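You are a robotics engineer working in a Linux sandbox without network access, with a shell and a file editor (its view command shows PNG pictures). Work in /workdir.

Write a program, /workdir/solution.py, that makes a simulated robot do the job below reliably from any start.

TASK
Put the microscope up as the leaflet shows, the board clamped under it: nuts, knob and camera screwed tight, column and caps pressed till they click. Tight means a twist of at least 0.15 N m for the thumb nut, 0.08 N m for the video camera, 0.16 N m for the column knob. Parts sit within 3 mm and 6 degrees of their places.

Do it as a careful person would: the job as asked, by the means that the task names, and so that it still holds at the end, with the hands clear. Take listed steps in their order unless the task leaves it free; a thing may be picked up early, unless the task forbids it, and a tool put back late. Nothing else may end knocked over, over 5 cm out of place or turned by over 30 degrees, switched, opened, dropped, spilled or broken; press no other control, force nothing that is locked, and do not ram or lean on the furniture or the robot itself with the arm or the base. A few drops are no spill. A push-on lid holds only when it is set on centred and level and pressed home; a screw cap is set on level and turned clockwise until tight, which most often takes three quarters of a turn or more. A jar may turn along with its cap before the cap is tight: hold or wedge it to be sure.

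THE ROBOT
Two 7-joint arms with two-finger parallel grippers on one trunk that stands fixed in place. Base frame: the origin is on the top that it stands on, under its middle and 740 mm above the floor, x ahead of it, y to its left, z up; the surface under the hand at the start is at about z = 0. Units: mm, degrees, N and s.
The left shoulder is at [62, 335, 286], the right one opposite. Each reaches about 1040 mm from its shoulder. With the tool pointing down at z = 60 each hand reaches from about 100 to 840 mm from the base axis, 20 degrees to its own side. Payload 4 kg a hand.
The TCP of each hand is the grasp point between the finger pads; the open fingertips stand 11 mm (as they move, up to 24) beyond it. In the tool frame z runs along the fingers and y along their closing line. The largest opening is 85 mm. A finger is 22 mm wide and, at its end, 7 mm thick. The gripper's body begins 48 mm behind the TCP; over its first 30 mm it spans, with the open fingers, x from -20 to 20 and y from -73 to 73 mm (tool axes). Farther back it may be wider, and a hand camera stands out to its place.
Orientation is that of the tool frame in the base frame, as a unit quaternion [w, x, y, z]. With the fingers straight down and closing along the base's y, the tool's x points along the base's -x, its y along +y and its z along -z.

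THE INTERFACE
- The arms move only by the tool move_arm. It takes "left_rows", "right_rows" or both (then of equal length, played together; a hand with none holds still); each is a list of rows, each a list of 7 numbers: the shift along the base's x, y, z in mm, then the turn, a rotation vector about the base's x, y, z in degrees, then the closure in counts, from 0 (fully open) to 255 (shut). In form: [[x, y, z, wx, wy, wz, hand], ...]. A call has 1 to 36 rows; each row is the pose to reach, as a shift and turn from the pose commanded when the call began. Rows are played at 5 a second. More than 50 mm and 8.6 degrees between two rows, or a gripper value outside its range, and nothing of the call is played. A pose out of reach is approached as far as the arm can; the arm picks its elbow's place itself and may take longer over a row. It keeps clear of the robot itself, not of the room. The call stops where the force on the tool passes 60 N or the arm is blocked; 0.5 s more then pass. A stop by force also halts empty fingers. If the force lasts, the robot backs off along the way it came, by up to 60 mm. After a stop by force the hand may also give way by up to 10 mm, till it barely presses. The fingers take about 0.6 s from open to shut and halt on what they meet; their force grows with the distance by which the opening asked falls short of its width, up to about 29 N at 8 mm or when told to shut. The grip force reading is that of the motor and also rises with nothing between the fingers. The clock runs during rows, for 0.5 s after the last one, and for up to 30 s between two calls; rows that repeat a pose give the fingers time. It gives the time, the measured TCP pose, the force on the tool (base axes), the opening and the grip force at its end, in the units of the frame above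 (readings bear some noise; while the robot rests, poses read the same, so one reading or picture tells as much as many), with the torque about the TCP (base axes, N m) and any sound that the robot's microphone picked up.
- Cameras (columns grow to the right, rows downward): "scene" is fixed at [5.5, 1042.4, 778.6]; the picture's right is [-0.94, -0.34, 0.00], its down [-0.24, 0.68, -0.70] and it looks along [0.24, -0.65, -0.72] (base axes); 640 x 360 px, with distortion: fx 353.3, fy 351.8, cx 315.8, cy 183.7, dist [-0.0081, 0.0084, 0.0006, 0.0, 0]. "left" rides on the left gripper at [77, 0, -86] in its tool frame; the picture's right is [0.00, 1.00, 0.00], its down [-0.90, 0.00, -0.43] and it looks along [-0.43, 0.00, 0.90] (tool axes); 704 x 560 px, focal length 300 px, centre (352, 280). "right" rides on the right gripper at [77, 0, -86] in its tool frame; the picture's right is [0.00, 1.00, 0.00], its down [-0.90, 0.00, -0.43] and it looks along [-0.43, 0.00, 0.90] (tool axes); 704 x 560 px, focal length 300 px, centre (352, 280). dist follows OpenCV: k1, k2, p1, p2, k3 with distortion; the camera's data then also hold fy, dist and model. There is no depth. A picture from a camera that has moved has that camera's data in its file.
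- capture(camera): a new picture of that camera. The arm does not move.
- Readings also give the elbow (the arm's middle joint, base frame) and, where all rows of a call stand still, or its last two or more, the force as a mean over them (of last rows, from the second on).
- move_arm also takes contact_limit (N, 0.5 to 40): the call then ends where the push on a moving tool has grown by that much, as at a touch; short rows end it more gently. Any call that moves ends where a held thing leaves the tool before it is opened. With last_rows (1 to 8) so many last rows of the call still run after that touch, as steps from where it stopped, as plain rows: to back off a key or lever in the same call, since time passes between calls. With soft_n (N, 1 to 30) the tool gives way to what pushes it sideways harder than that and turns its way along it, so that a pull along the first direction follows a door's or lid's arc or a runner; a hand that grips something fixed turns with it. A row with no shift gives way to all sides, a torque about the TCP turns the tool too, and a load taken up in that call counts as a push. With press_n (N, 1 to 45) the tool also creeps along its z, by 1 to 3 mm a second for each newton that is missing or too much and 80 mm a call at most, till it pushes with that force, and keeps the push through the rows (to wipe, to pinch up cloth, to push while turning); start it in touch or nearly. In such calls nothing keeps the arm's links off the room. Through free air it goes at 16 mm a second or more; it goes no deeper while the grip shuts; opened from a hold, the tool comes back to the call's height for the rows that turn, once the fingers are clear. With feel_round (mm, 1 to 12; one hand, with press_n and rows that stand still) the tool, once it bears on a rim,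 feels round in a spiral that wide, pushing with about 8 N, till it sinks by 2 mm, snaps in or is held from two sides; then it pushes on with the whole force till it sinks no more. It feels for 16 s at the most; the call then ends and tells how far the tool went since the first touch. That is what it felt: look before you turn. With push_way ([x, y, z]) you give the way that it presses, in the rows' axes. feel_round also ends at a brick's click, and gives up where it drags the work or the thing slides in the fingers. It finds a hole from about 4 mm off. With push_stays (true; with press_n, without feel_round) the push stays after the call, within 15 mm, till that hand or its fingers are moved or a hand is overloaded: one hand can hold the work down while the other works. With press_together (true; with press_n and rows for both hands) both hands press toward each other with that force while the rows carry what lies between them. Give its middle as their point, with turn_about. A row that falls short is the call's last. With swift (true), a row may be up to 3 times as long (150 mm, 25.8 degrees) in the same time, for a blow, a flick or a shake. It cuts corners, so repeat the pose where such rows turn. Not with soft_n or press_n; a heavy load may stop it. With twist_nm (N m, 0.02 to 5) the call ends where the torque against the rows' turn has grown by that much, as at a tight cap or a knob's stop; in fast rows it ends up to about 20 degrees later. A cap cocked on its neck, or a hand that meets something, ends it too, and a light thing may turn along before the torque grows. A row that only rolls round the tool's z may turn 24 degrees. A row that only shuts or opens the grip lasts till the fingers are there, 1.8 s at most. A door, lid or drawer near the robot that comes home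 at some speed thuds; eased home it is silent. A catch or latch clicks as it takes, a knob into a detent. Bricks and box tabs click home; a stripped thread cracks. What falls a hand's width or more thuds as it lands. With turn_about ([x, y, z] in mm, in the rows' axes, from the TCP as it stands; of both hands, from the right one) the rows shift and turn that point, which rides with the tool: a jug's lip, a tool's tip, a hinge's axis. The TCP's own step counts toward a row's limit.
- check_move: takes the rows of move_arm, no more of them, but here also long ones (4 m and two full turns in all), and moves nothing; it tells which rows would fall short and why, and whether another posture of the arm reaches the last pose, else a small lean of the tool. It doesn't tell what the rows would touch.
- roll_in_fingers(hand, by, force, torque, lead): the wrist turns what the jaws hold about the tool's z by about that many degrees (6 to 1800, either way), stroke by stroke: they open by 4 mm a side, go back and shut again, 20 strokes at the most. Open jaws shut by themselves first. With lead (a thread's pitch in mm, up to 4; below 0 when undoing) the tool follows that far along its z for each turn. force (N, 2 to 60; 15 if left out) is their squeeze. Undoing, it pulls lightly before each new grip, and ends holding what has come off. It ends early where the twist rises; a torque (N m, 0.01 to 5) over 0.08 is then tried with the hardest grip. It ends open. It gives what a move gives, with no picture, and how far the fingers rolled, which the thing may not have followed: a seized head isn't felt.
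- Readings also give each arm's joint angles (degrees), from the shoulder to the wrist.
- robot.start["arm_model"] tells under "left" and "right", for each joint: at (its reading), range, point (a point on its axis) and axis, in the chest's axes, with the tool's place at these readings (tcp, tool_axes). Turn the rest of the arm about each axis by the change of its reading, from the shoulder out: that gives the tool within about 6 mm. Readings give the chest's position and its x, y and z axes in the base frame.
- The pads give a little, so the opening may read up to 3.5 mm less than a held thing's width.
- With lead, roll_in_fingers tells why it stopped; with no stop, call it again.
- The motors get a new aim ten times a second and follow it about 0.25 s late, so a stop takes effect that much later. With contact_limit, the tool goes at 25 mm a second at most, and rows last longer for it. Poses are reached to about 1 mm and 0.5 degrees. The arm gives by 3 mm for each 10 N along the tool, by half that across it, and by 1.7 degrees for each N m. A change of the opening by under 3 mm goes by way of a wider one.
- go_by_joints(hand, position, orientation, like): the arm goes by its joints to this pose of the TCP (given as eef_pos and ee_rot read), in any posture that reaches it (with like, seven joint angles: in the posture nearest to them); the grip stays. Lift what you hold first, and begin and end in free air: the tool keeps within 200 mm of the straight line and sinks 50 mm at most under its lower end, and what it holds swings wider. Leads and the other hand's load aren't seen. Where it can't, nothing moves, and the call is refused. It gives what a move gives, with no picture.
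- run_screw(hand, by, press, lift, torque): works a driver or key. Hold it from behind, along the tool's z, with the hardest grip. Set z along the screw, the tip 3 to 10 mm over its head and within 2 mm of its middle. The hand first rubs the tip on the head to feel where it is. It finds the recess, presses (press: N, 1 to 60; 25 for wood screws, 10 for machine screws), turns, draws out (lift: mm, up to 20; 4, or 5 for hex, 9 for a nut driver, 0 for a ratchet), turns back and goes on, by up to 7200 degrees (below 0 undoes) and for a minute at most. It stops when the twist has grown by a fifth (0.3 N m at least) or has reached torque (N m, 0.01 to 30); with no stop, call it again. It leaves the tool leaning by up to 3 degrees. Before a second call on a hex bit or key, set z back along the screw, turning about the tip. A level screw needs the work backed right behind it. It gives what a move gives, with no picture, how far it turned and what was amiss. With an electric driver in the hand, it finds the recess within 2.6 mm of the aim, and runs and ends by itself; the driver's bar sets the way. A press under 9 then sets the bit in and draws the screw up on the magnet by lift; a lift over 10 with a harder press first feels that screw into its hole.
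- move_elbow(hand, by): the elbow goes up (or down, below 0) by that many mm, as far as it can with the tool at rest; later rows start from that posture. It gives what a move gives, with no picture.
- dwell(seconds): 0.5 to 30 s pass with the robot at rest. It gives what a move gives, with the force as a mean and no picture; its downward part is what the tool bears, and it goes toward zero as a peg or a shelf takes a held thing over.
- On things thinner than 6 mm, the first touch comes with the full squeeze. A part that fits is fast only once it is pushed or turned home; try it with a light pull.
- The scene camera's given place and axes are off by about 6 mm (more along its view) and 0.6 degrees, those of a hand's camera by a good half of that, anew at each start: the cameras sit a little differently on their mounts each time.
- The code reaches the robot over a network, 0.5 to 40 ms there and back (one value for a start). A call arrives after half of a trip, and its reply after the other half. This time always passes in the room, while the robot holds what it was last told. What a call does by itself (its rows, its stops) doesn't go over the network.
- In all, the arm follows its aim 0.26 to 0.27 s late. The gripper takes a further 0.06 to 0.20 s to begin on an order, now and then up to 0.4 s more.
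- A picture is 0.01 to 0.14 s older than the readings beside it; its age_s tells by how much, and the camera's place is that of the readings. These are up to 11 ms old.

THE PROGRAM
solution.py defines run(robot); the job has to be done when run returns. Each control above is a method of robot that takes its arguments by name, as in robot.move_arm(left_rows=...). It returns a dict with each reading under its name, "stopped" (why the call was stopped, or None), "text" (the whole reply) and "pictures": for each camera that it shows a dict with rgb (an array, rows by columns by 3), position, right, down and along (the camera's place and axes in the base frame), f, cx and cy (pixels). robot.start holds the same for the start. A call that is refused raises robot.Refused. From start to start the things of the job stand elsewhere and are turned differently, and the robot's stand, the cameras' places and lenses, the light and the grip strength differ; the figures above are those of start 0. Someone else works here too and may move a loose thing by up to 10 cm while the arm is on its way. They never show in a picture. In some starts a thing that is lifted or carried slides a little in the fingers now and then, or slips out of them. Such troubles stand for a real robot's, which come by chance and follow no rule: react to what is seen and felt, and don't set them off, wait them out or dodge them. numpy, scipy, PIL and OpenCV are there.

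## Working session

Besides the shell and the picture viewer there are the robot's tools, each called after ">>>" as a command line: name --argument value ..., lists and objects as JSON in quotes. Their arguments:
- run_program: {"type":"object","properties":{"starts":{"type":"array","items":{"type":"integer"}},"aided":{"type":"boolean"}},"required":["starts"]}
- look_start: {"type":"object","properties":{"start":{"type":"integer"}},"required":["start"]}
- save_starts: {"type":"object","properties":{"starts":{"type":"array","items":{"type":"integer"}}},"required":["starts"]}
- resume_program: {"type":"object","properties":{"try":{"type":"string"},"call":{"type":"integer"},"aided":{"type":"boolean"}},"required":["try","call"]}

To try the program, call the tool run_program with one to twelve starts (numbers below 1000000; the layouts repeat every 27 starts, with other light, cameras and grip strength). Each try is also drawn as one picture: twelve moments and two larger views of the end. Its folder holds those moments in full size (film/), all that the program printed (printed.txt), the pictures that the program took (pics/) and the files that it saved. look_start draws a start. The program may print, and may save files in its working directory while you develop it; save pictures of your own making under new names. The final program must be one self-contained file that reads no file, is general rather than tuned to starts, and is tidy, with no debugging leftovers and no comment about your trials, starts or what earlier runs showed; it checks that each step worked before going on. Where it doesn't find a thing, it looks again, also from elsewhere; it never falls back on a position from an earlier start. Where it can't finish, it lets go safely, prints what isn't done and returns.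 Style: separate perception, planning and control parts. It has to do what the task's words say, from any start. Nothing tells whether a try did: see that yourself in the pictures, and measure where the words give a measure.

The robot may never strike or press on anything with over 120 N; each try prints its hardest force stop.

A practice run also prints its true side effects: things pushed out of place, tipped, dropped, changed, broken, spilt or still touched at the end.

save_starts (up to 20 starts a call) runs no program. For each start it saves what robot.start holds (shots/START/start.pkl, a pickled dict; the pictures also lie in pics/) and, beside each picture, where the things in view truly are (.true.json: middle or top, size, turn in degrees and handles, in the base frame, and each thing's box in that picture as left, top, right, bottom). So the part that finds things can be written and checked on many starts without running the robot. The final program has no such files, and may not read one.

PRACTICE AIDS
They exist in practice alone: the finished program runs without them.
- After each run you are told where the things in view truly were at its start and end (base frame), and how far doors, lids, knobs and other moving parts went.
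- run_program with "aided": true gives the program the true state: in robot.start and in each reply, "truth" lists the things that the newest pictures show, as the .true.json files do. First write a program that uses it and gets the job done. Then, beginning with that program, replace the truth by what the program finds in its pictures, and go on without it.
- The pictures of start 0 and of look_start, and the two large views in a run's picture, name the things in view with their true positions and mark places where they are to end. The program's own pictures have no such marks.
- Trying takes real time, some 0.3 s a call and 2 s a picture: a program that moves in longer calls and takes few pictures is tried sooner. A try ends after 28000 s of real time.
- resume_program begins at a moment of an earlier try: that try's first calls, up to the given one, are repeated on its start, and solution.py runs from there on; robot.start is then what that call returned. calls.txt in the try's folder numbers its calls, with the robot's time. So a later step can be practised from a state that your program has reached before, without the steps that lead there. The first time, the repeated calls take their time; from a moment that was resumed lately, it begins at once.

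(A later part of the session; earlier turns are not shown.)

```bash
cd /workdir && cat src/40_control.py src/45_skills.py
```

```text
# ======================================================================================
# Control
# ======================================================================================

TOUCH = 3.5                 # N, the push that counts as a touch
CREEP, WALK = 1.2, 4.0      # mm in a row
FEELING = 8.0               # N, the push while a part feels for its hole
SEATED = 2.0                # a part that stops within this of its place has arrived
SHUT = 255


class Trouble(Exception):
    """Something went wrong that a new try may mend."""


class NoWay(Trouble):
    """A step can't be done as things stand."""


class Lost(Trouble):
    """A part isn't where it was thought to be."""

    def __init__(self, part, message):
        super().__init__(message)
        self.part = part


class Arm:
    """One arm and its gripper. Every motion is reckoned from the pose that was last read."""

    def __init__(self, robot, hand):
        self.robot, self.hand, self.closure = robot, hand, 0
        self.part, self.grasp, self.clicked = None, None, False
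        self.note(robot.start)

    def note(self, reply):
        read = {name: np.array(reply[f"{self.hand}_{name}"], float)
                for name in ("eef_pos", "ee_rot", "joint angles", "force", "opening")}
        self.pose = shift(*read["eef_pos"])
        self.pose[:3, :3] = Rotation.from_quat(np.roll(read["ee_rot"], -1)).as_matrix()
        self.joints, self.force = read["joint angles"], read["force"]
        self.opening = float(np.clip(read["opening"], 0, WIDE_OPEN))
        self.stopped, self.heard = reply.get("stopped") or "", str(reply.get("heard") or "")

    def call(self, control, **arguments):
        try:
            self.note(control(**arguments))
        except self.robot.Refused as refusal:
            raise Trouble(f"a move of the {self.hand} arm was refused: {refusal}") from None
        self.clicked |= "snap" in self.heard or "click" in self.heard
        if self.part:
            self.part.pose = self.pose @ inverse(self.grasp.tool)
            if self.opening < 0.4 * self.grasp.width:
                part, self.part = self.part, None
                raise Lost(part, f"the {part.kind.name} slipped out of the fingers")

    def play(self, targets, **options):
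        """Moves through tool poses, one for each row."""
        targets = np.array(targets)
        rows = np.c_[targets[:, :3, 3] - self.pose[:3, 3], turn_vector(targets @ inverse(self.pose))]
        rows = [[*row, self.closure] for row in rows.round(3).tolist()]
        self.call(self.robot.move_arm, **{f"{self.hand}_rows": rows}, **options)

    def glide(self, target, pace=20.0, **options):
        """Moves in a straight line, by about so many mm in a row."""
        start, (distance, angle) = self.pose, gap(self.pose, target)
        count = int(np.clip(np.ceil(max(distance / pace, angle / 6.0)), 1, 36))
        way, swing = target[:3, 3] - start[:3, 3], turn_vector(target @ inverse(start))
        self.play([shift(*share * way) @ turned_about(start[:3, 3], share * swing) @ start
                   for share in np.arange(1, count + 1) / count], **options)

    def rise(self, by, pace=20.0, **options):
        self.glide(shift(z=by) @ self.pose, pace, **options)

    def settle(self, target, within=0.3):
        """Moves to a pose and takes out what the joints' friction leaves of the way."""
        for _ in range(5):
            if max(gap(self.pose, target)) > within:
                self.glide(target)

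    def follow(self, route):
        for joints in route:
            tool = chain(self.hand, joints)[2]
            self.call(self.robot.go_by_joints, hand=self.hand, like=joints.tolist(),
                      position=tool[:3, 3].tolist(),
                      orientation=np.roll(Rotation.from_matrix(tool[:3, :3]).as_quat(), 1).tolist())
            if self.stopped:
                self.play([self.pose] * 3)
                raise Trouble(f"the {self.hand} arm stopped on its way: {self.stopped}")

    def swing(self, axis, angle, sink=0.0, **options):
        """Turns anticlockwise round the z axis of a frame; gives the angle that was reached."""
        start = inverse(axis) @ self.pose
        shares = np.linspace(0, 1, int(abs(angle) / 8.4) + 2)[1:]
        self.play([axis @ shift(z=-sink * share) @ spin(angle * share) @ start for share in shares],
                  **options)
        return heading((inverse(axis) @ self.pose @ inverse(start))[:3, 0])

    def press(self, force, rows=6, **options):
        self.play([self.pose] * rows, **pressing(force), **options)

    def ease(self):
        """Takes a push off, so that the hand doesn't spring forward as it opens."""
        self.press(1.0)

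    def open_to(self, opening):
        self.part, self.closure = None, int(np.clip(3 * (WIDE_OPEN - opening), 0, SHUT))
        self.play([self.pose])

    def shut_on(self, width):
        """Shuts the fingers; whether they hold something of that width."""
        self.closure = SHUT
        self.play([self.pose])
        if self.opening > width + 1:
            self.play([self.pose] * 3)
        return -5.0 < self.opening - width < 2.5


def pressing(force):
    return {"press_n": force, "push_way": [0, 0, -1]} if force else {}


class Body:
    """Both arms and the cameras, and the room that they move in. One arm works at a time."""

    def __init__(self, robot):
        self.robot = robot
        self.arms = {hand: Arm(robot, hand) for hand in HANDS}
        self.cameras = {name: Camera() for name in ("scene", *HANDS)}
        self.first_views = [self.view_of(name, picture)
                            for name, picture in robot.start["pictures"].items()]
        self.room = Room(Table(self.first_views), [Thing(ROBOT_STAND, np.eye(4))])

    def view_of(self, name, picture):
        camera = self.cameras[name]
        view = view_without_robot(picture, camera, self.arms.values(), self.arms.get(name))
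        if camera.table_colour is None:
            camera.table_colour = table_colour_in([view])
        view.find_table()
        return view

    def look(self, arm):
        return self.view_of(arm.hand, self.robot.capture(camera=arm.hand)["pictures"][arm.hand])

    def obstacles(self, arm):
        return Obstacles(self.room, arm.hand, self.arms[OTHER[arm.hand]].joints, [arm.part])

    def route(self, arm, joints):
        load = NO_LOAD
        if arm.part:
            points = carry(inverse(arm.grasp.tool), arm.part.kind.skin[0])
            load = np.insert(points[thinned(points, 12.0)], 3, 8.0, axis=1)
        return plan_route(self.obstacles(arm), arm.joints, joints, arm.opening, load)

    def go(self, arm, tool, like):
        """Brings the tool to a pose, in the posture nearest to the given one."""
        route = self.route(arm, posture_near(arm.hand, tool, like))
        if route is None:
            raise Trouble(f"the {arm.hand} arm has no clear way")
        arm.follow(route)

    def visit(self, arm, joints):
        """Goes to a posture if there is room for it; whether it did."""
        roomy = self.obstacles(arm).room_for_arm(joints[None], WIDE_OPEN)[0] > 16
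        route = self.route(arm, joints) if roomy else None
        arm.follow(route or [])
        return route is not None

    def is_parked(self, arm):
        return length(chain(arm.hand, PARKED)[2][:, :3, 3] - arm.pose[:3, 3]).min() < 20

    def park(self, arm):
        if not (self.is_parked(arm) or any(self.visit(arm, joints) for joints in PARKED)):
            raise Trouble(f"the {arm.hand} arm can't get out of the way")

    def use(self, hand):
        self.park(self.arms[OTHER[hand]])
        return self.arms[hand]

    def tolls(self):
        """The cost of using each hand."""
        return {hand: 0.5 * self.is_parked(arm) + 6.0 * (not self.cameras[hand].calibrated)
                for hand, arm in self.arms.items()}


def close_in(arm, tool, width):
    """Moves the open fingers round a part and shuts them; whether they have hold of it."""
    arm.glide(tool @ shift(z=-STAND_OFF + 8))
    arm.glide(tool @ shift(z=-4), WALK, contact_limit=TOUCH)
    if not arm.stopped:
        arm.settle(tool @ shift(z=-4), 0.5)
        arm.glide(tool, CREEP, contact_limit=TOUCH)
    return gap(arm.pose, tool)[0] < 2.5 and arm.shut_on(width)


def withdraw(arm, opening):
    """Lets go and draws the fingers back along their length."""
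    arm.open_to(opening)
    arm.glide(arm.pose @ shift(z=-STAND_OFF), 8.0)


def lift_out(arm, travel):
    """Lifts what the hand holds clear of its berth."""
    top = shift(z=travel + HOVER) @ arm.pose
    for _ in range(3):
        arm.glide(top, WALK, contact_limit=9.0)
        if not arm.stopped:
            return
    raise Trouble(f"the {arm.part.kind.name} doesn't come free")


def lower_into(arm, seat, travel, feel):
    """Lowers the tool to its seat, giving way sideways. Gives the height at which it ends.

    With feel, a part that bears on a rim is rubbed round on it to find the hole."""
    def height():
        return arm.pose[2, 3] - seat[2, 3]

    arm.glide(shift(z=travel + 20) @ seat)
    arm.glide(shift(z=travel + 5) @ seat, WALK, contact_limit=TOUCH)
    if not arm.stopped:
        arm.settle(shift(z=travel + 5) @ seat)
    hanging, tries = arm.force, 8
    for level, pace in ((travel - 6, CREEP), (6, WALK), (-6, CREEP)):
        while height() > level + 2 and tries:
            give = np.clip(0.15 * (arm.force - hanging)[:2], -1, 1) * bool(arm.stopped)
            before = height()
            arm.glide(shift(*give, level - before) @ arm.pose, CREEP if arm.stopped else pace,
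                      contact_limit=TOUCH)
            tries -= 1
            if arm.stopped and (height() < SEATED or not feel):
                return height()
            if arm.stopped and before - height() < 1:
                arm.press(FEELING, feel_round=4)
                arm.ease()
                if height() < SEATED or before - height() < 1.5:
                    return height()
    return height()


def press_home(arm):
    """Presses harder and harder until the part clicks; whether it did."""
    for force in (16.0, 24.0, 34.0):
        if not arm.clicked:
            arm.press(force, 8)
    return arm.clicked


def start_thread(arm, axis, stroke, thread):
    """Turns a part on to its thread; whether a light pull shows that it has caught."""
    turned = arm.swing(axis, -stroke, twist_nm=thread.twist, **pressing(4.0))
    arm.ease()
    if thread.press:
        return turned < -stroke / 2
    seat = arm.pose
    arm.rise(4.0, 0.6, contact_limit=TOUCH + 1)
    caught = bool(arm.stopped)
    if caught:
        arm.glide(seat)
    return caught


def screw_down(arm, axis, tool, stance, width, thread):
    """Turns a part stroke by stroke until it is tight twice in a row; whether it got so."""
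    pitch, turned, stops = thread.run / thread.turns / 360, 0.0, 0
    while stops < 2 and turned < 360 * (thread.turns + 2):
        if not arm.shut_on(width):
            return False
        if thread.press:
            arm.press(thread.press)
        stroke = stance.stroke / (3 if stops else 1)
        turned -= arm.swing(axis, -stroke, pitch * stroke, twist_nm=thread.twist,
                            **pressing(thread.press))
        stops = stops + 1 if "torque" in arm.stopped else 0
        if arm.stopped and not stops:
            return False
        if thread.press:
            arm.ease()
        arm.open_to(stance.opening)
        start = shift(z=-min(pitch * turned, thread.run)) @ tool
        arm.swing(axis, heading((start @ inverse(arm.pose))[:3, 0]), arm.pose[2, 3] - start[2, 3])
        arm.settle(start, 0.6)
    return stops == 2
```

```bash
cd /workdir && cat src/50_job.py
```

```text
# ======================================================================================
# The job
# ======================================================================================

TRIES_PER_STEP = 8


class Scout:
    """Takes the hand cameras round the table to learn where things are."""

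    def __init__(self, body):
        self.body, self.room = body, body.room
        self.phantoms = []

    def view_from(self, hand, joints):
        """A view from a posture, or None if that isn't over the table or has no room."""
        if self.room.table.depth_of(chain(hand, joints)[2][:3, 3]) < -40:
            return None
        arm = self.body.use(hand)
        return self.body.look(arm) if self.body.visit(arm, joints) else None

    def survey(self):
        """Finds the table, the kit on it and whatever else stands there."""
        body, room, views = self.body, self.room, []
        for arm in body.arms.values():
            arm.rise(max(0.0, LOOKING_HEIGHT - arm.pose[2, 3]))
        for offset in (0.0, 0.5):
            for hand in ("right", "left"):
                for joints in survey_postures(hand, offset):
                    views += filter(None, [self.view_from(hand, joints)])
                    room.table = Table(body.first_views + views)
            things = find_kit(views, room.table)
            kinds = [thing.kind for thing in things]
            if all(kinds.count(kind) == count for kind, count in LAID_OUT.items() if kind is not LEAFLET):
                break
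        for thing in things:
            room.things += [Thing(kind, thing.pose @ place)
                            for kind, place in COMES_WITH.get(thing.kind, [(thing.kind, np.eye(4))])]
        room.clutter, room.surveyed = find_clutter(views, room.table, room.things), True

    def seek(self, kind, near, known, hands=HANDS):
        """Looks for a thing, first from near a place and then from farther and farther away."""
        stops = [(hand, joints) for hand in hands for offset in (0.0, 0.5)
                 for joints in survey_postures(hand, offset) if self.body.cameras[hand].calibrated]
        stops.sort(key=lambda stop: length((chain(*stop)[2][:3, 3] - near)[:2])
                   + 150 * self.body.is_parked(self.body.arms[stop[0]]))
        rests = kind.usual_rests + [shift(z=height) @ rest for rest in kind.rests for height in (0, 14)
                                    if kind is not FOOT]
        views = []
        for hand, joints in stops:
            view = self.view_from(hand, joints)
            views += filter(None, [view])
            if view and len(views) % 4 == 0:
                finder = Finder(views[-4:], self.room.table)
                for thing, mark in finder.find(kind, 2, known + self.phantoms, rests)[:1]:
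                    if mark > CONVINCING:
                        return thing
        return None


class Job:
    """Fits the parts one by one and mends what goes wrong on the way."""

    def __init__(self, robot):
        self.body = Body(robot)
        self.room, self.scout = self.body.room, Scout(self.body)
        self.assembly = None
        self.done = []
        self.last_seen = {}

    def carry_out(self):
        self.begin()
        for phase in PHASES:
            self.work_through(phase)

    def begin(self):
        self.scout.survey()
        feet = [thing for thing in self.room.things if thing.kind is FOOT]
        if not feet:
            raise Trouble("the foot isn't to be found")
        self.assembly = Assembly(feet[0])

    def work_through(self, steps):
        for tries_left in range(TRIES_PER_STEP * len(steps), -1, -1):
            steps = [step for step in steps if step not in self.done]
            if not steps:
                return
            if not tries_left:
                raise Trouble(f"the {steps[0].name} couldn't be fitted")
            try:
                self.advance(steps[0])
            except Trouble as trouble:
                print(f"{steps[0].name}: {trouble}")
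                self.recover(trouble)
                if isinstance(trouble, NoWay):
                    steps.append(steps.pop(0))

    def advance(self, step):
        """Does a step, or at least brings its part to where the next try can do it."""
        goal = self.assembly.berth_for(step)
        if step not in self.assembly.parts:
            transfer = plan_transfer(self.room, self.body.tolls(), self.loose(step.kind), goal)
            if not transfer:
                raise NoWay("no hand can bring the part to its place")
            self.place(self.take(transfer), transfer.goal)
        if step in self.assembly.parts:
            if step.thread:
                self.tighten(self.assembly.parts[step], goal)
            self.done.append(step)
            print(f"{step.name}: done")

    def loose(self, kind):
        """The parts of a kind that aren't fitted yet; seeks one if one is missing."""
        if sum(thing.kind is kind for thing in self.room.things) < LAID_OUT.get(kind, 1):
            near = self.last_seen.get(kind, self.assembly.foot.centre)
            self.room.things += filter(None, [self.scout.seek(kind, near, self.room.things)])
        parts = [thing for thing in self.room.besides(*self.assembly.things) if thing.kind is kind]
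        if not parts:
            raise NoWay("the part isn't to be found")
        return parts

    def take(self, transfer):
        """Picks a part up; gives the arm that holds it."""
        part, grasp, stance = transfer.part, transfer.grasp, transfer.take
        arm, hold, expected = self.body.use(transfer.hand), stance.likeness @ grasp.tool, part.pose
        arm.open_to(WIDE_OPEN)
        self.body.go(arm, part.pose @ hold @ shift(z=-STAND_OFF), stance.joints)
        if not find_again(part, self.body.look(arm), self.room.table, self.room.besides(part)):
            raise Lost(part, "the part is no longer where it was seen")
        if max(gap(part.pose, expected)) > 8:
            raise Trouble("the part lies differently than it was seen")
        arm.open_to(stance.opening)
        if not close_in(arm, part.pose @ hold, grasp.width):
            withdraw(arm, stance.opening)
            raise Trouble("the fingers didn't get hold of the part")
        arm.part, arm.grasp = part, Grasp(hold, grasp.width)
        lift_out(arm, transfer.source.travel)
        return arm

    def hover(self, arm, berth):
        """Holds the part over a berth and measures both. Gives the stance and the part's goal."""
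        for _ in range(4):
            stance = Approach(self.room, arm.hand, berth, arm.part).best_stance(arm.grasp)
            if not stance:
                raise Trouble("the part can't be put in its place as it is held")
            tool = berth.pose @ stance.likeness @ arm.grasp.tool
            self.body.go(arm, shift(z=berth.travel + HOVER) @ tool, stance.joints)
            view = self.body.look(arm)
            if not find_held(arm.part, view, arm.pose, arm.opening):
                print(f"the {berth.kind.name} is hard to make out in the fingers")
            arm.grasp = Grasp(inverse(arm.part.pose) @ arm.pose, arm.grasp.width)
            if berth.host in self.assembly.things and not self.assembly.measure(view, self.room):
                self.find_assembly(arm)
            elif max(gap(tool, berth.pose @ stance.likeness @ arm.grasp.tool)) < 6:
                return stance, self.assembly.exact(berth, view, self.room.things) @ stance.likeness
        raise Trouble("the part and its place can't be brought in line")

    def find_assembly(self, arm):
        foot = self.scout.seek(FOOT, self.assembly.foot.centre, [], [arm.hand])
        if not foot:
            raise Trouble("the foot isn't to be found")
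        self.assembly.move_to(foot.pose)

    def place(self, arm, berth):
        """Puts the held part into a berth, lets go and checks that it sits there."""
        part, step = arm.part, berth.step
        for _ in range(3):
            stance, goal = self.hover(arm, berth)
            if self.insert(arm, berth, stance, goal):
                break
            lift_out(arm, max(0.0, goal[2, 3] + berth.travel - part.pose[2, 3]))
        else:
            raise Trouble("the part doesn't go into its place")
        withdraw(arm, stance.opening)
        if not step:
            part.pose = goal
            return
        view = self.body.look(arm)
        self.assembly.measure(view, self.room)
        goal = self.assembly.exact(berth, view, self.room.things) @ stance.likeness
        if not sits_at(part, goal, view, self.room.besides(part)) and not (step.clicks or step.thread):
            raise Trouble("the part doesn't sit in its place")
        part.pose = berth.pose
        self.assembly.parts[step] = part

    def insert(self, arm, berth, stance, goal):
        """Lowers the held part to its goal and fastens it as far as one grasp can."""
        arm.clicked = False
        height = lower_into(arm, goal @ arm.grasp.tool, berth.travel, feel=bool(berth.host))
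        if berth.thread:
            return start_thread(arm, goal, stance.stroke, berth.thread)
        arrived = height < max(SEATED, berth.travel / 2) or not berth.host
        if arrived and berth.step and berth.step.clicks:
            arrived = press_home(arm)
        arm.ease()
        return arrived

    def tighten(self, part, berth):
        """Screws down a part that has been started on its thread."""
        transfer = Planner(self.room, self.body.tolls(), part).transfer(berth, berth, 2 * DEAR)
        if not transfer:
            raise NoWay("no hand can turn the part")
        arm, stance, width = self.body.use(transfer.hand), transfer.take, transfer.grasp.width
        hold = stance.likeness @ transfer.grasp.tool
        arm.open_to(WIDE_OPEN)
        self.body.go(arm, berth.pose @ hold @ shift(z=-STAND_OFF), stance.joints)
        view, expected = self.body.look(arm), berth.pose
        if not self.assembly.measure(view, self.room):
            self.find_assembly(arm)
            raise Trouble("the microscope wasn't where it was seen")
        if max(gap(berth.pose, expected)) > 8:
            raise Trouble("the microscope stands differently than it was seen")
        axis = self.assembly.exact(berth, view, self.room.things)
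        arm.open_to(stance.opening)
        tight = (close_in(arm, axis @ hold, width)
                 and screw_down(arm, axis, axis @ hold, stance, width, berth.thread))
        withdraw(arm, stance.opening)
        if not tight:
            raise Trouble("the part didn't get tight")
        part.pose = berth.pose @ shift(z=-berth.thread.run)

    def recover(self, trouble):
        """Gets the hands empty and the picture of the room right after a trouble."""
        if isinstance(trouble, Lost):
            self.room.things.remove(trouble.part)
            self.last_seen[trouble.part.kind] = trouble.part.centre
        for arm in self.body.arms.values():
            if arm.part:
                self.set_down(arm)

    def set_down(self, arm):
        """Leaves the held part at a free place."""
        planner = Planner(self.room, {}, arm.part)
        for berth in planner.stopovers:
            if planner.approach(arm.hand, berth).best_stance(arm.grasp):
                try:
                    return self.place(arm, berth)
                except Lost as trouble:
                    return self.recover(trouble)
        raise Trouble(f"the {arm.part.kind.name} can't be set down")

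    def finish(self):
        for arm in self.body.arms.values():
            self.body.park(arm)


def run(robot):
    job = Job(robot)
    for stage in (job.carry_out, job.finish):
        try:
            stage()
        except Trouble as trouble:
            print(f"Giving up: {trouble}.")
    missing = [step.name for phase in PHASES for step in phase if step not in job.done]
    print(f"Not done: {', '.join(missing)}." if missing else "The microscope is put up.")
```

```bash
cd /workdir && cat src/20_views.py src/23_fit.py src/27_track.py
```

```text
# ======================================================================================
# Perception
# ======================================================================================

COLOUR_AXES = np.array([(1 / 3, 1 / 3, 1 / 3), (1, -1, 0), (0, -1, 1)]).T
# The least and the most brightness, redness and blueness of each colour, against the table's.
COLOURS = {
    "pale": ((-0.6, 0.04, -0.35), (1.2, 0.22, -0.04)),
    "paper": ((-1.6, 0.03, -0.35), (1.2, 0.25, -0.04)),
    "metal": ((-1.0, 0.02, -0.2), (1.4, 0.17, 0.01)),
    "grey": ((-1.2, 0.02, -0.11), (0.25, 0.14, 0.02)),
    "dark": ((-2.5, -0.07, -0.16), (-0.35, 0.17, 0.07)),
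    "glass": ((-1.8, -0.4, -0.12), (0.6, 0.15, 0.5)),
    "blue": ((-1.6, -0.9, 0.15), (0.4, -0.17, 0.7)),
    "green": ((-1.0, -0.8, -0.55), (0.3, 0.0, -0.17)),
    "red": ((-1.9, 0.4, -0.24), (0.3, 1.6, 0.1)),
    "brass": ((-1.3, 0.05, -1.3), (0.7, 0.42, -0.33)),
    "orange": ((-0.8, 0.4, -1.3), (0.5, 0.9, -0.33)),
}


def has_colour(colours, bounds):
    return ((colours > bounds[..., 0, :]) & (colours < bounds[..., 1, :])).all(-1)


@dataclass(eq=False)
class Thing:
    kind: Kind
    pose: np.ndarray

    @property
    def centre(self):
        return carry(self.pose, self.kind.centre)

    @property
    def points(self):
        return carry(self.pose, self.kind.skin[0])

    def hides(self, eye, points):
        back = inverse(self.pose)
        rays = (points - eye) @ back[:3, :3].T
        return np.any([solid.hides(carry(back, eye), rays) for solid in self.kind.solids], 0)


@dataclass(eq=False)
class Camera:
    """What has been learnt about one camera."""
    error: np.ndarray = field(default_factory=lambda: np.zeros(7))  # shift, turn, focus in %
    mount: np.ndarray = None        # a hand camera's given place, in the tool frame
    table_colour: np.ndarray = None
    calibrated: bool = False


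def tint(log_colours):
    return log_colours - log_colours.mean(-1, keepdims=True)


class View:
    """A picture with its camera's place, its edges and the parts that the robot covers."""

    def __init__(self, picture, camera):
        self.camera, self.rgb = camera, np.ascontiguousarray(picture["rgb"], np.uint8)
        self.given = shift(*picture["position"])
        axes = np.array([picture["right"], picture["down"], picture["along"]]).T
        self.given[:3, :3] = Rotation.from_matrix(axes).as_matrix()
        self.given_focus = np.array([picture["f"], picture.get("fy", picture["f"])])
        self.middle = np.array([picture["cx"], picture["cy"]]) - 0.5
        self.free = np.zeros(self.rgb.shape[:2], np.uint8)
        self.free[3:-3, 3:-3] = 1
        if "dist" in picture:
            lens = np.diag([*self.given_focus, 1.0])
            lens[:2, 2] = self.middle
            self.rgb, self.free = (cv2.undistort(image, lens, np.array(picture["dist"], float))
                                   for image in (self.rgb, self.free))
        self.edges, self.ridges, self.smooth = self.edge_maps()
        self.table, self.table_colour = np.zeros_like(self.smooth), camera.table_colour
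        self.apply_calibration()

    def apply_calibration(self):
        self.pose = moved(self.given, self.camera.error[:6])
        self.eye, self.back = self.pose[:3, 3], inverse(self.pose)
        self.focus = self.given_focus * (1 + self.camera.error[6] / 100)

    def log_colours(self):
        return cv2.log(cv2.GaussianBlur(self.rgb.astype(np.float32), (0, 0), 0.8) + 12)

    def edge_maps(self):
        """Each pixel's edge (strength times cosine and sine of twice the normal's angle), and
        where the picture is smooth."""
        image = self.log_colours()
        across, down = (cv2.Sobel(image, -1, *order, scale=1 / 8) for order in ((1, 0), (0, 1)))
        doubled = np.dstack([cv2.transform(product, np.full((1, 3), 1 / 3))
                             for product in (across * across - down * down, 2 * across * down)])
        doubled = cv2.GaussianBlur(doubled, (0, 0), 0.8)
        energy = cv2.magnitude(doubled[..., 0], doubled[..., 1]) + 1e-9
        strength = np.clip((np.sqrt(energy) - 0.012) / 0.03, 0, 1)
        crest = np.where(doubled[..., 0] > 0, cv2.dilate(energy, np.ones((1, 3))),
                         cv2.dilate(energy, np.ones((3, 1))))
        return ((doubled * (127 * strength / energy)[..., None]).astype(np.int8),
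                (energy >= crest) & (strength > 0.5), strength < 0.1)

    def project(self, points):
        local = carry(self.back, points)
        pixels = local[..., :2] / np.maximum(local[..., 2:], 1.0) * self.focus + self.middle
        return np.clip(pixels, -9000, 9000)

    def rays(self, pixels):
        return np.c_[(pixels - self.middle) / self.focus, np.ones(len(pixels))] @ self.pose[:3, :3].T

    def on_level(self, pixels, height=0.0):
        """Where the pixels' rays meet a level plane; far away for those that miss it."""
        rays, eye = self.rays(pixels), self.eye
        return eye + rays * ((height - eye[2]) / np.minimum(rays[:, 2], -1e-3))[:, None]

    def at(self, image, pixels):
        columns = np.clip(pixels[..., 0] + 0.5, 0, image.shape[1] - 1).astype(int)
        return image[np.clip(pixels[..., 1] + 0.5, 0, image.shape[0] - 1).astype(int), columns]

    def colours_at(self, pixels):
        """Brightness, redness and blueness in each row, as logarithms of ratios to the table's."""
        return (np.log(self.at(self.rgb, pixels) + np.float32(12)) - self.table_colour) @ COLOUR_AXES

    def shows(self, points):
        return self.at(self.free, self.project(points)) > 0

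    def mask_of(self, corners, border):
        """The part of the picture that a convex body covers."""
        mask, ahead = np.zeros_like(self.free), corners[carry(self.back, corners)[:, 2] > 15]
        if len(ahead):
            outline = cv2.convexHull(self.project(ahead).round().astype(np.int32))
            cv2.fillConvexPoly(mask, outline, 1)
            cv2.polylines(mask, [outline], True, 1, border)
        return mask

    def cover(self, corners, border=1):
        self.free &= ~self.mask_of(corners, border)

    def cover_balls(self, balls):
        pose = self.pose
        for *middle, radius in balls:
            way = middle - pose[:3, 3]
            if way @ pose[:3, 2] > radius:
                first = unit(np.cross(way, pose[:3, 0]))
                axes = np.array([first, unit(np.cross(way, first))])
                self.cover(middle + circle(2.1 * radius, 12) @ axes)

    def patches(self):
        """The picture's smooth patches as labels, and some of their pixels with their colours."""
        smooth = cv2.erode(self.smooth * self.free, np.ones((3, 3), np.uint8))
        labels = cv2.connectedComponents(smooth, connectivity=4)[1]
        unclipped = self.rgb[::3, ::3].min(-1) < 225
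        pixels = 3 * np.argwhere((labels[::3, ::3] > 0) & unclipped)[:, ::-1]
        return labels, pixels, self.at(self.log_colours(), pixels)

    def find_table(self):
        """Marks the smooth patches that have the table's tint."""
        labels, pixels, colours = self.patches()
        off, owners = colours - self.camera.table_colour, self.at(labels, pixels)
        alike = ((length(tint(off)) < 0.075) & (np.abs(off.mean(1)) < 0.8)
                 & (length(self.on_level(pixels)) < 1800))
        hits, sizes = (np.bincount(owners, weights, labels.max() + 1) for weights in (alike, None))
        is_table = (hits > 0.3 * sizes) & (hits > 12)
        self.table, self.table_colour = is_table[labels], self.camera.table_colour
        if is_table[owners].sum() > 500:
            self.table_colour = np.median(colours[is_table[owners]], 0)

    def table_points(self):
        broad = cv2.morphologyEx(self.table.view(np.uint8), cv2.MORPH_OPEN, np.ones((7, 7)))
        points = self.on_level(3 * np.argwhere(broad[::3, ::3])[:, ::-1])
        points = points[length(points - self.eye) < 2.2 * self.eye[2], :2]
        return points[thinned(points, 8.0)]


def table_colour_in(views):
    """The commonest smooth colour just ahead of the robot's own stand."""
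    colours, weights = [], []
    for view in views:
        _, pixels, seen = view.patches()
        places = view.on_level(pixels)[:, :2]
        kept = thinned(places, 25.0)
        colours.append(seen[kept])
        weights.append(np.exp(-length((places[kept] - (200, 0)) / (220, 500)) ** 2))
    weights = np.concatenate(weights)
    kept = np.argsort(-weights)[:1000]
    colours, weights = np.concatenate(colours)[kept], weights[kept]
    alike = length(tint(colours[:, None] - colours)) < 0.04
    return np.median(colours[alike[np.argmax(alike @ weights)]], 0)


class Table:
    """The table as far as it has been seen. Walls stand behind its far edge and its right end."""

    def __init__(self, views):
        points = np.concatenate([view.table_points() for view in views])
        cells = tuple((points // 50 + 40).clip(0, 79).astype(int).T)
        taken = np.zeros((80, 80), np.uint8)
        taken[cells] = 1
        pieces = cv2.connectedComponents(cv2.dilate(taken, np.ones((3, 3))))[1][cells]
        points = points[pieces == np.bincount(pieces).argmax()]
        points = points[thinned(points, 12.0)]
        ways = spin(np.arange(-80, 80, 0.5))
        near, far = np.percentile(points @ ways[:, :2, 0].T, (0.7, 99.3), axis=0)
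        self.axes = ways[np.argmin(far - near), :3, :2]
        self.low, self.high = np.percentile(points @ self.axes[:2], (0.3, 99.7), axis=0)

    def depth_of(self, points):
        """How far within the table's edges points lie, seen from above."""
        local = points @ self.axes
        return np.minimum(local - self.low, self.high - local).min(-1)

    def from_walls(self, points):
        """The room that is sure to be left to the walls; none stands close by an arm's base."""
        local = points @ self.axes
        side_wall = min(self.low[1] - 10.0, SHOULDER["right"] @ self.axes[:, 1] - 300.0)
        return np.minimum(self.high[0] + 45.0 - local[..., 0], local[..., 1] - side_wall)


def view_without_robot(picture, camera, arms, carrier=None):
    """A view with the robot left out of it. The carrier is the arm that the camera rides on."""
    view = View(picture, camera)
    if carrier:
        if camera.mount is None:
            camera.mount = inverse(carrier.pose) @ view.given
        view.given = carrier.pose @ camera.mount
        view.apply_calibration()
    for arm in arms:
        view.cover_balls(link_balls(arm.hand, arm.joints) if arm is carrier
                         else whole_arm_balls(arm.hand, arm.joints))
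    if carrier:
        for solid in gripper_solids(round(carrier.opening)):
            view.cover(carry(carrier.pose, solid.rings.reshape(-1, 3)),
                       7 if camera.calibrated else 30)
    for solid in ROBOT_STAND.solids:
        view.cover(np.linspace(solid.rings[0], solid.rings[-1], 12).reshape(-1, 3), 9)
    return view


# How far a guess may be off: shifts along a frame's axes, then turns about them.
ON_TABLE = np.array([20.0, 20.0, 0.05, 0.05, 0.05, 20.0])
LEANING = np.array([20.0, 20.0, 1.0, 4.0, 4.0, 20.0])
CAMERA_SPREAD = np.array([4.0, 4.0, 5.0, 0.4, 0.4, 0.4, 0.7])


def unhidden(points, eye, screens):
    """Which points have none of the screening things between them and the eye."""
    seen = np.ones(len(points), bool)
    for screen in screens:
        rays, way = unit(points[seen] - eye), screen.centre - eye
        if (way @ way - (rays @ way) ** 2 < screen.kind.radius ** 2).any():
            seen[seen] = ~screen.hides(eye, points[seen])
    return seen


def drawn_edges(thing, eye):
    """The samples, in the thing's frame, of the edges that a drawing from the eye would have."""
    points, _, first, second = thing.kind.edges.transpose(1, 0, 2)
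    rays = points - carry(inverse(thing.pose), eye)
    one, other = np.sum(rays * first, 1) < 0, np.sum(rays * second, 1) < 0
    return thing.kind.edges[(one != other) | (one & other & (np.sum(first * second, 1) < 0.8))]


def outline(things, view, screens=(), spacing=2.5):
    """Points on the things' edges that the view shows, and the edges' directions there."""
    edges = [(thing.pose, drawn_edges(thing, view.eye)) for thing in things]
    points = np.concatenate([carry(pose, own[:, 0]) for pose, own in edges])
    ways = np.concatenate([own[:, 1] @ pose[:3, :3].T for pose, own in edges])
    kept = np.flatnonzero(view.shows(points))
    kept = kept[unhidden(points[kept], view.eye, [*things, *screens])]
    kept = kept[thinned(view.project(points[kept]), spacing)]
    return points[kept], ways[kept]


def edge_offsets(things, view, reach, screens):
    """Seeks the picture's edge within so many pixels of each point of the outline.

    Gives the points, the pixels that each crosses its edge by for a mm's shift along each axis,
    how many pixels it should cross, and a weight."""
    points, ways = outline(things, view, screens)
    if not len(points):
        return points, points, np.zeros(0), np.zeros(0)
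    pixels = view.project(points)
    along = unit(view.project(points + 0.1 * ways) - pixels)
    across, steps = along[:, ::-1] * (1, -1), np.arange(-reach - 1, reach + 1.1, 0.5)
    lines = pixels[:, None] + steps[:, None] * across[:, None]
    profiles = np.sqrt(np.mean([cv2.remap(view.rgb, np.float32(lines + k * along[:, None]), None,
                                          cv2.INTER_LINEAR) for k in (-1, 0, 1)], 0, np.float32) + 4)
    slopes = cv2.GaussianBlur(length(profiles[:, 2:] - profiles[:, :-2]), (5, 1), 1)
    before, middle, after, steps = slopes[:, :-2], slopes[:, 1:-1], slopes[:, 2:], steps[2:-2]
    peaks = (middle > before) & (middle >= after)
    best = np.arange(len(points)), (peaks * middle * np.exp(-1.5 * (steps / reach) ** 2)).argmax(1)
    before, middle, after = before[best], middle[best], after[best]
    finer = np.clip(0.25 * (before - after) / np.minimum(before - 2 * middle + after, -1e-6), -1, 1)
    rates = np.sum((view.project(points[:, None] + 0.1 * np.eye(3)) - pixels[:, None])
                   * across[:, None], 2) / 0.1
    return points, rates, steps[best[1]] + finer, peaks[best] * np.minimum(middle / 0.6, 1) ** 2


def motion_rates(points, rates, frame):
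    """How many pixels the points cross their edges by for each unit of a step in a frame."""
    turning = np.radians(np.cross(points - frame[:3, 3], rates))
    return np.c_[rates @ frame[:3, :3], turning @ frame[:3, :3]]


def robust_step(rows, offsets, weights, gone, spread, reach):
    """The step that best explains the offsets; stray ones count for little."""
    stiffness, trust = 3.0 / spread ** 2, weights
    for _ in range(5):
        step = np.linalg.solve(rows.T @ (rows * trust[:, None]) + np.diag(stiffness),
                               rows.T @ (trust * offsets) - stiffness * gone)
        trust = weights / (1 + ((offsets - rows @ step) * 3.5 / reach) ** 2) ** 2
    return step


def fit(things, views, spread, reaches, frame=None, screens=()):
    """Moves the things as one body until their edges lie on those of the pictures."""
    frame = shift(*things[0].centre) if frame is None else frame
    guesses, gone = [thing.pose for thing in things], np.zeros(6)
    for reach in reaches:
        found = [edge_offsets(things, view, reach, screens) for view in views]
        points, rates, offsets, weights = (np.concatenate(part) for part in zip(*found))
        rows = motion_rates(points, rates, frame @ shift(*gone[:3]))
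        gone += robust_step(rows, offsets, weights, gone, spread, reach)
        for thing, guess in zip(things, guesses):
            thing.pose = moved(frame, gone) @ inverse(frame) @ guess


def calibrate(camera, views, things):
    """Finds how a camera sits on its mount, from things on the table that its views show."""
    things = [Thing(thing.kind, thing.pose) for thing in things
              if sum(view.shows(thing.centre) for view in views) >= 3]
    if len(things) < 2:
        return
    spread = np.concatenate([CAMERA_SPREAD] + [ON_TABLE] * len(things))
    for reach in (9, 6, 4, 3, 2, 2):
        found = []
        for (k, thing), view in itertools.product(enumerate(things), views):
            if view.shows(thing.centre):
                points, rates, offsets, weights = edge_offsets([thing], view, reach, ())
                rows, axis = np.zeros((len(points), len(spread))), view.pose[:3, 2]
                rows[:, :6] = -motion_rates(points, rates, view.pose)
                rows[:, 6] = -(rates @ axis) * ((points - view.eye) @ axis) / 100
                rows[:, 7 + 6 * k:13 + 6 * k] = motion_rates(points, rates, shift(*thing.centre))
                found.append((rows, offsets, weights))
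        gone = np.r_[camera.error, np.zeros(6 * len(things))]
        step = robust_step(*(np.concatenate(part) for part in zip(*found)), gone, spread, reach)
        camera.error = camera.error + step[:7]
        for view in views:
            view.apply_calibration()
        for thing, own in zip(things, step[7:].reshape(-1, 6)):
            thing.pose = shift(*own[:3]) @ turned_about(thing.centre, own[3:]) @ thing.pose
    camera.calibrated = True


IN_FINGERS = np.array([0.35, 0.3, 3.0, 1.0, 6.0, 1.0])
PLAY = np.array([1.0, 1.0, 0.15, 0.3, 0.3, 1.5])
ASKEW = np.array([1.0, 1.0, 1.0, 2.0, 2.0, 5.0])
RECOGNISED = 0.3


def likest(kind, pose, model):
    """Of the poses that look the same, the one that is nearest to a model."""
    angle, share = heading(model[:3, 0] @ pose[:3, :3]), 360 / kind.symmetry
    return pose @ spin(angle if kind.symmetry == ROUND else share * round(angle / share))


def mark_in(thing, view, screens):
    """How well one view agrees with a thing, of which it may show little."""
    mark, share = Pattern(thing, view.eye, 150, screens).match(thing.pose, view)
    return float(mark * min(1.0, share / 0.2))


def adopt_best(thing, trials, view, screens):
    """Gives a thing the pose of the best trial if that is good enough; the first is favoured."""
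    marks = np.array([mark_in(trial, view, screens) for trial in trials])
    marks[1:] *= 0.88
    if marks.max() < RECOGNISED:
        return False
    thing.pose = likest(thing.kind, trials[marks.argmax()].pose, thing.pose)
    return True


def find_again(thing, view, table, others):
    """Measures a loose thing from close by, though it may have been moved. False if it is gone."""
    kind, level = thing.kind, thing.pose[2, 2] > 0.9999 and thing.kind is not SCREEN
    trials = [Thing(kind, turned_about(thing.centre, angle * Z) @ thing.pose)
              for angle in ((0, 180) if kind.symmetry == 1 else (0,))]
    rest = shift(*-thing.pose[:2, 3]) @ thing.pose
    trials += [found for found, mark in Finder([view], table).find(kind, 1, others, [rest])
               if mark > CONVINCING and length(found.centre - thing.centre) < 140]
    for trial in trials:
        fit([trial], [view], ON_TABLE, (10, 5), screens=others)
        fit([trial], [view], ON_TABLE if level else LEANING, (3, 2), screens=others)
    return adopt_best(thing, trials, view, others)


def find_held(thing, view, tool, opening):
    """Measures how a thing sits in the fingers, in which it may have sunk or swung."""
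    frame = tool @ shift(z=fingertip(opening) - 7)
    frame = frame @ spin(heading(frame[2, [2, 0]]), 1)
    slides = np.array([frame @ shift(z=-drop) @ spin(swing, 1)
                       for drop in np.arange(0, 25, 1.0) for swing in np.arange(-60, 61, 2.0)])
    poses = slides @ inverse(frame) @ thing.pose
    merits = Pattern(thing, view.eye, 100).match(poses, view)
    best = np.argsort(-merits[0] * np.sqrt(merits[1]))[:3]
    trials = [Thing(thing.kind, pose) for pose in (thing.pose, *poses[best])]
    for trial in trials:
        fit([trial], [view], IN_FINGERS, (6, 4, 2, 2), frame)
    return adopt_best(thing, trials, view, ())


class Assembly:
    """The foot and the parts that have been fitted to it."""

    def __init__(self, foot):
        self.foot, self.parts = foot, {}

    @property
    def things(self):
        return [self.foot, *self.parts.values()]

    def berth_for(self, step):
        host = next(thing for thing in self.things if thing.kind is step.host)
        return Berth(step.kind, step.place, host, step.travel, step)

    def move_to(self, pose):
        motion = pose @ inverse(self.foot.pose)
        for thing in self.things:
            thing.pose = motion @ thing.pose

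    def measure(self, view, room):
        """Brings the pose of the whole up to date. False if the view doesn't show it."""
        others = [thing for thing in room.things if thing not in self.things]
        found = Finder([view], room.table).find(FOOT, 1, [])
        last, trials = self.foot.pose, []
        for pose in [last] + [foot.pose for foot, _ in found[:2] if max(gap(foot.pose, last)) > 4]:
            self.move_to(pose)
            fit(self.things, [view], ON_TABLE, (8, 4, 2), screens=others)
            mark = mark_in(self.foot, view, self.things[1:] + others)
            trials.append((0.8 * mark if trials else mark, self.foot.pose))
        mark, pose = max(trials, key=lambda trial: trial[0])
        self.move_to(pose if mark > RECOGNISED else last)
        return mark > RECOGNISED

    def exact(self, berth, view, screens):
        """A berth's pose as a view shows it, with the play of its host."""
        if not berth.host or berth.host is self.foot:
            return berth.pose
        family = [berth.host] + [part for step, part in self.parts.items()
                                 if step.host is berth.host.kind and step.kind is SPACER]
        copies = [replace(thing) for thing in family]
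        fit(copies, [view], PLAY, (6, 3, 2), shift(z=berth.travel) @ berth.pose,
            [thing for thing in screens if thing not in family])
        return copies[0].pose @ berth.place


def sits_at(part, pose, view, screens):
    """Whether a view shows a part at a pose; the part gets the pose that is seen."""
    trials = [Thing(part.kind, start) for start in (pose, part.pose)]
    for trial in trials:
        fit([trial], [view], ASKEW, (6, 3, 2), screens=screens)
    part.pose = pose
    if not adopt_best(part, trials, view, screens):
        return False
    return length(part.centre - carry(pose, part.kind.centre)) < 2.4 and gap(part.pose, pose)[1] < 5
```

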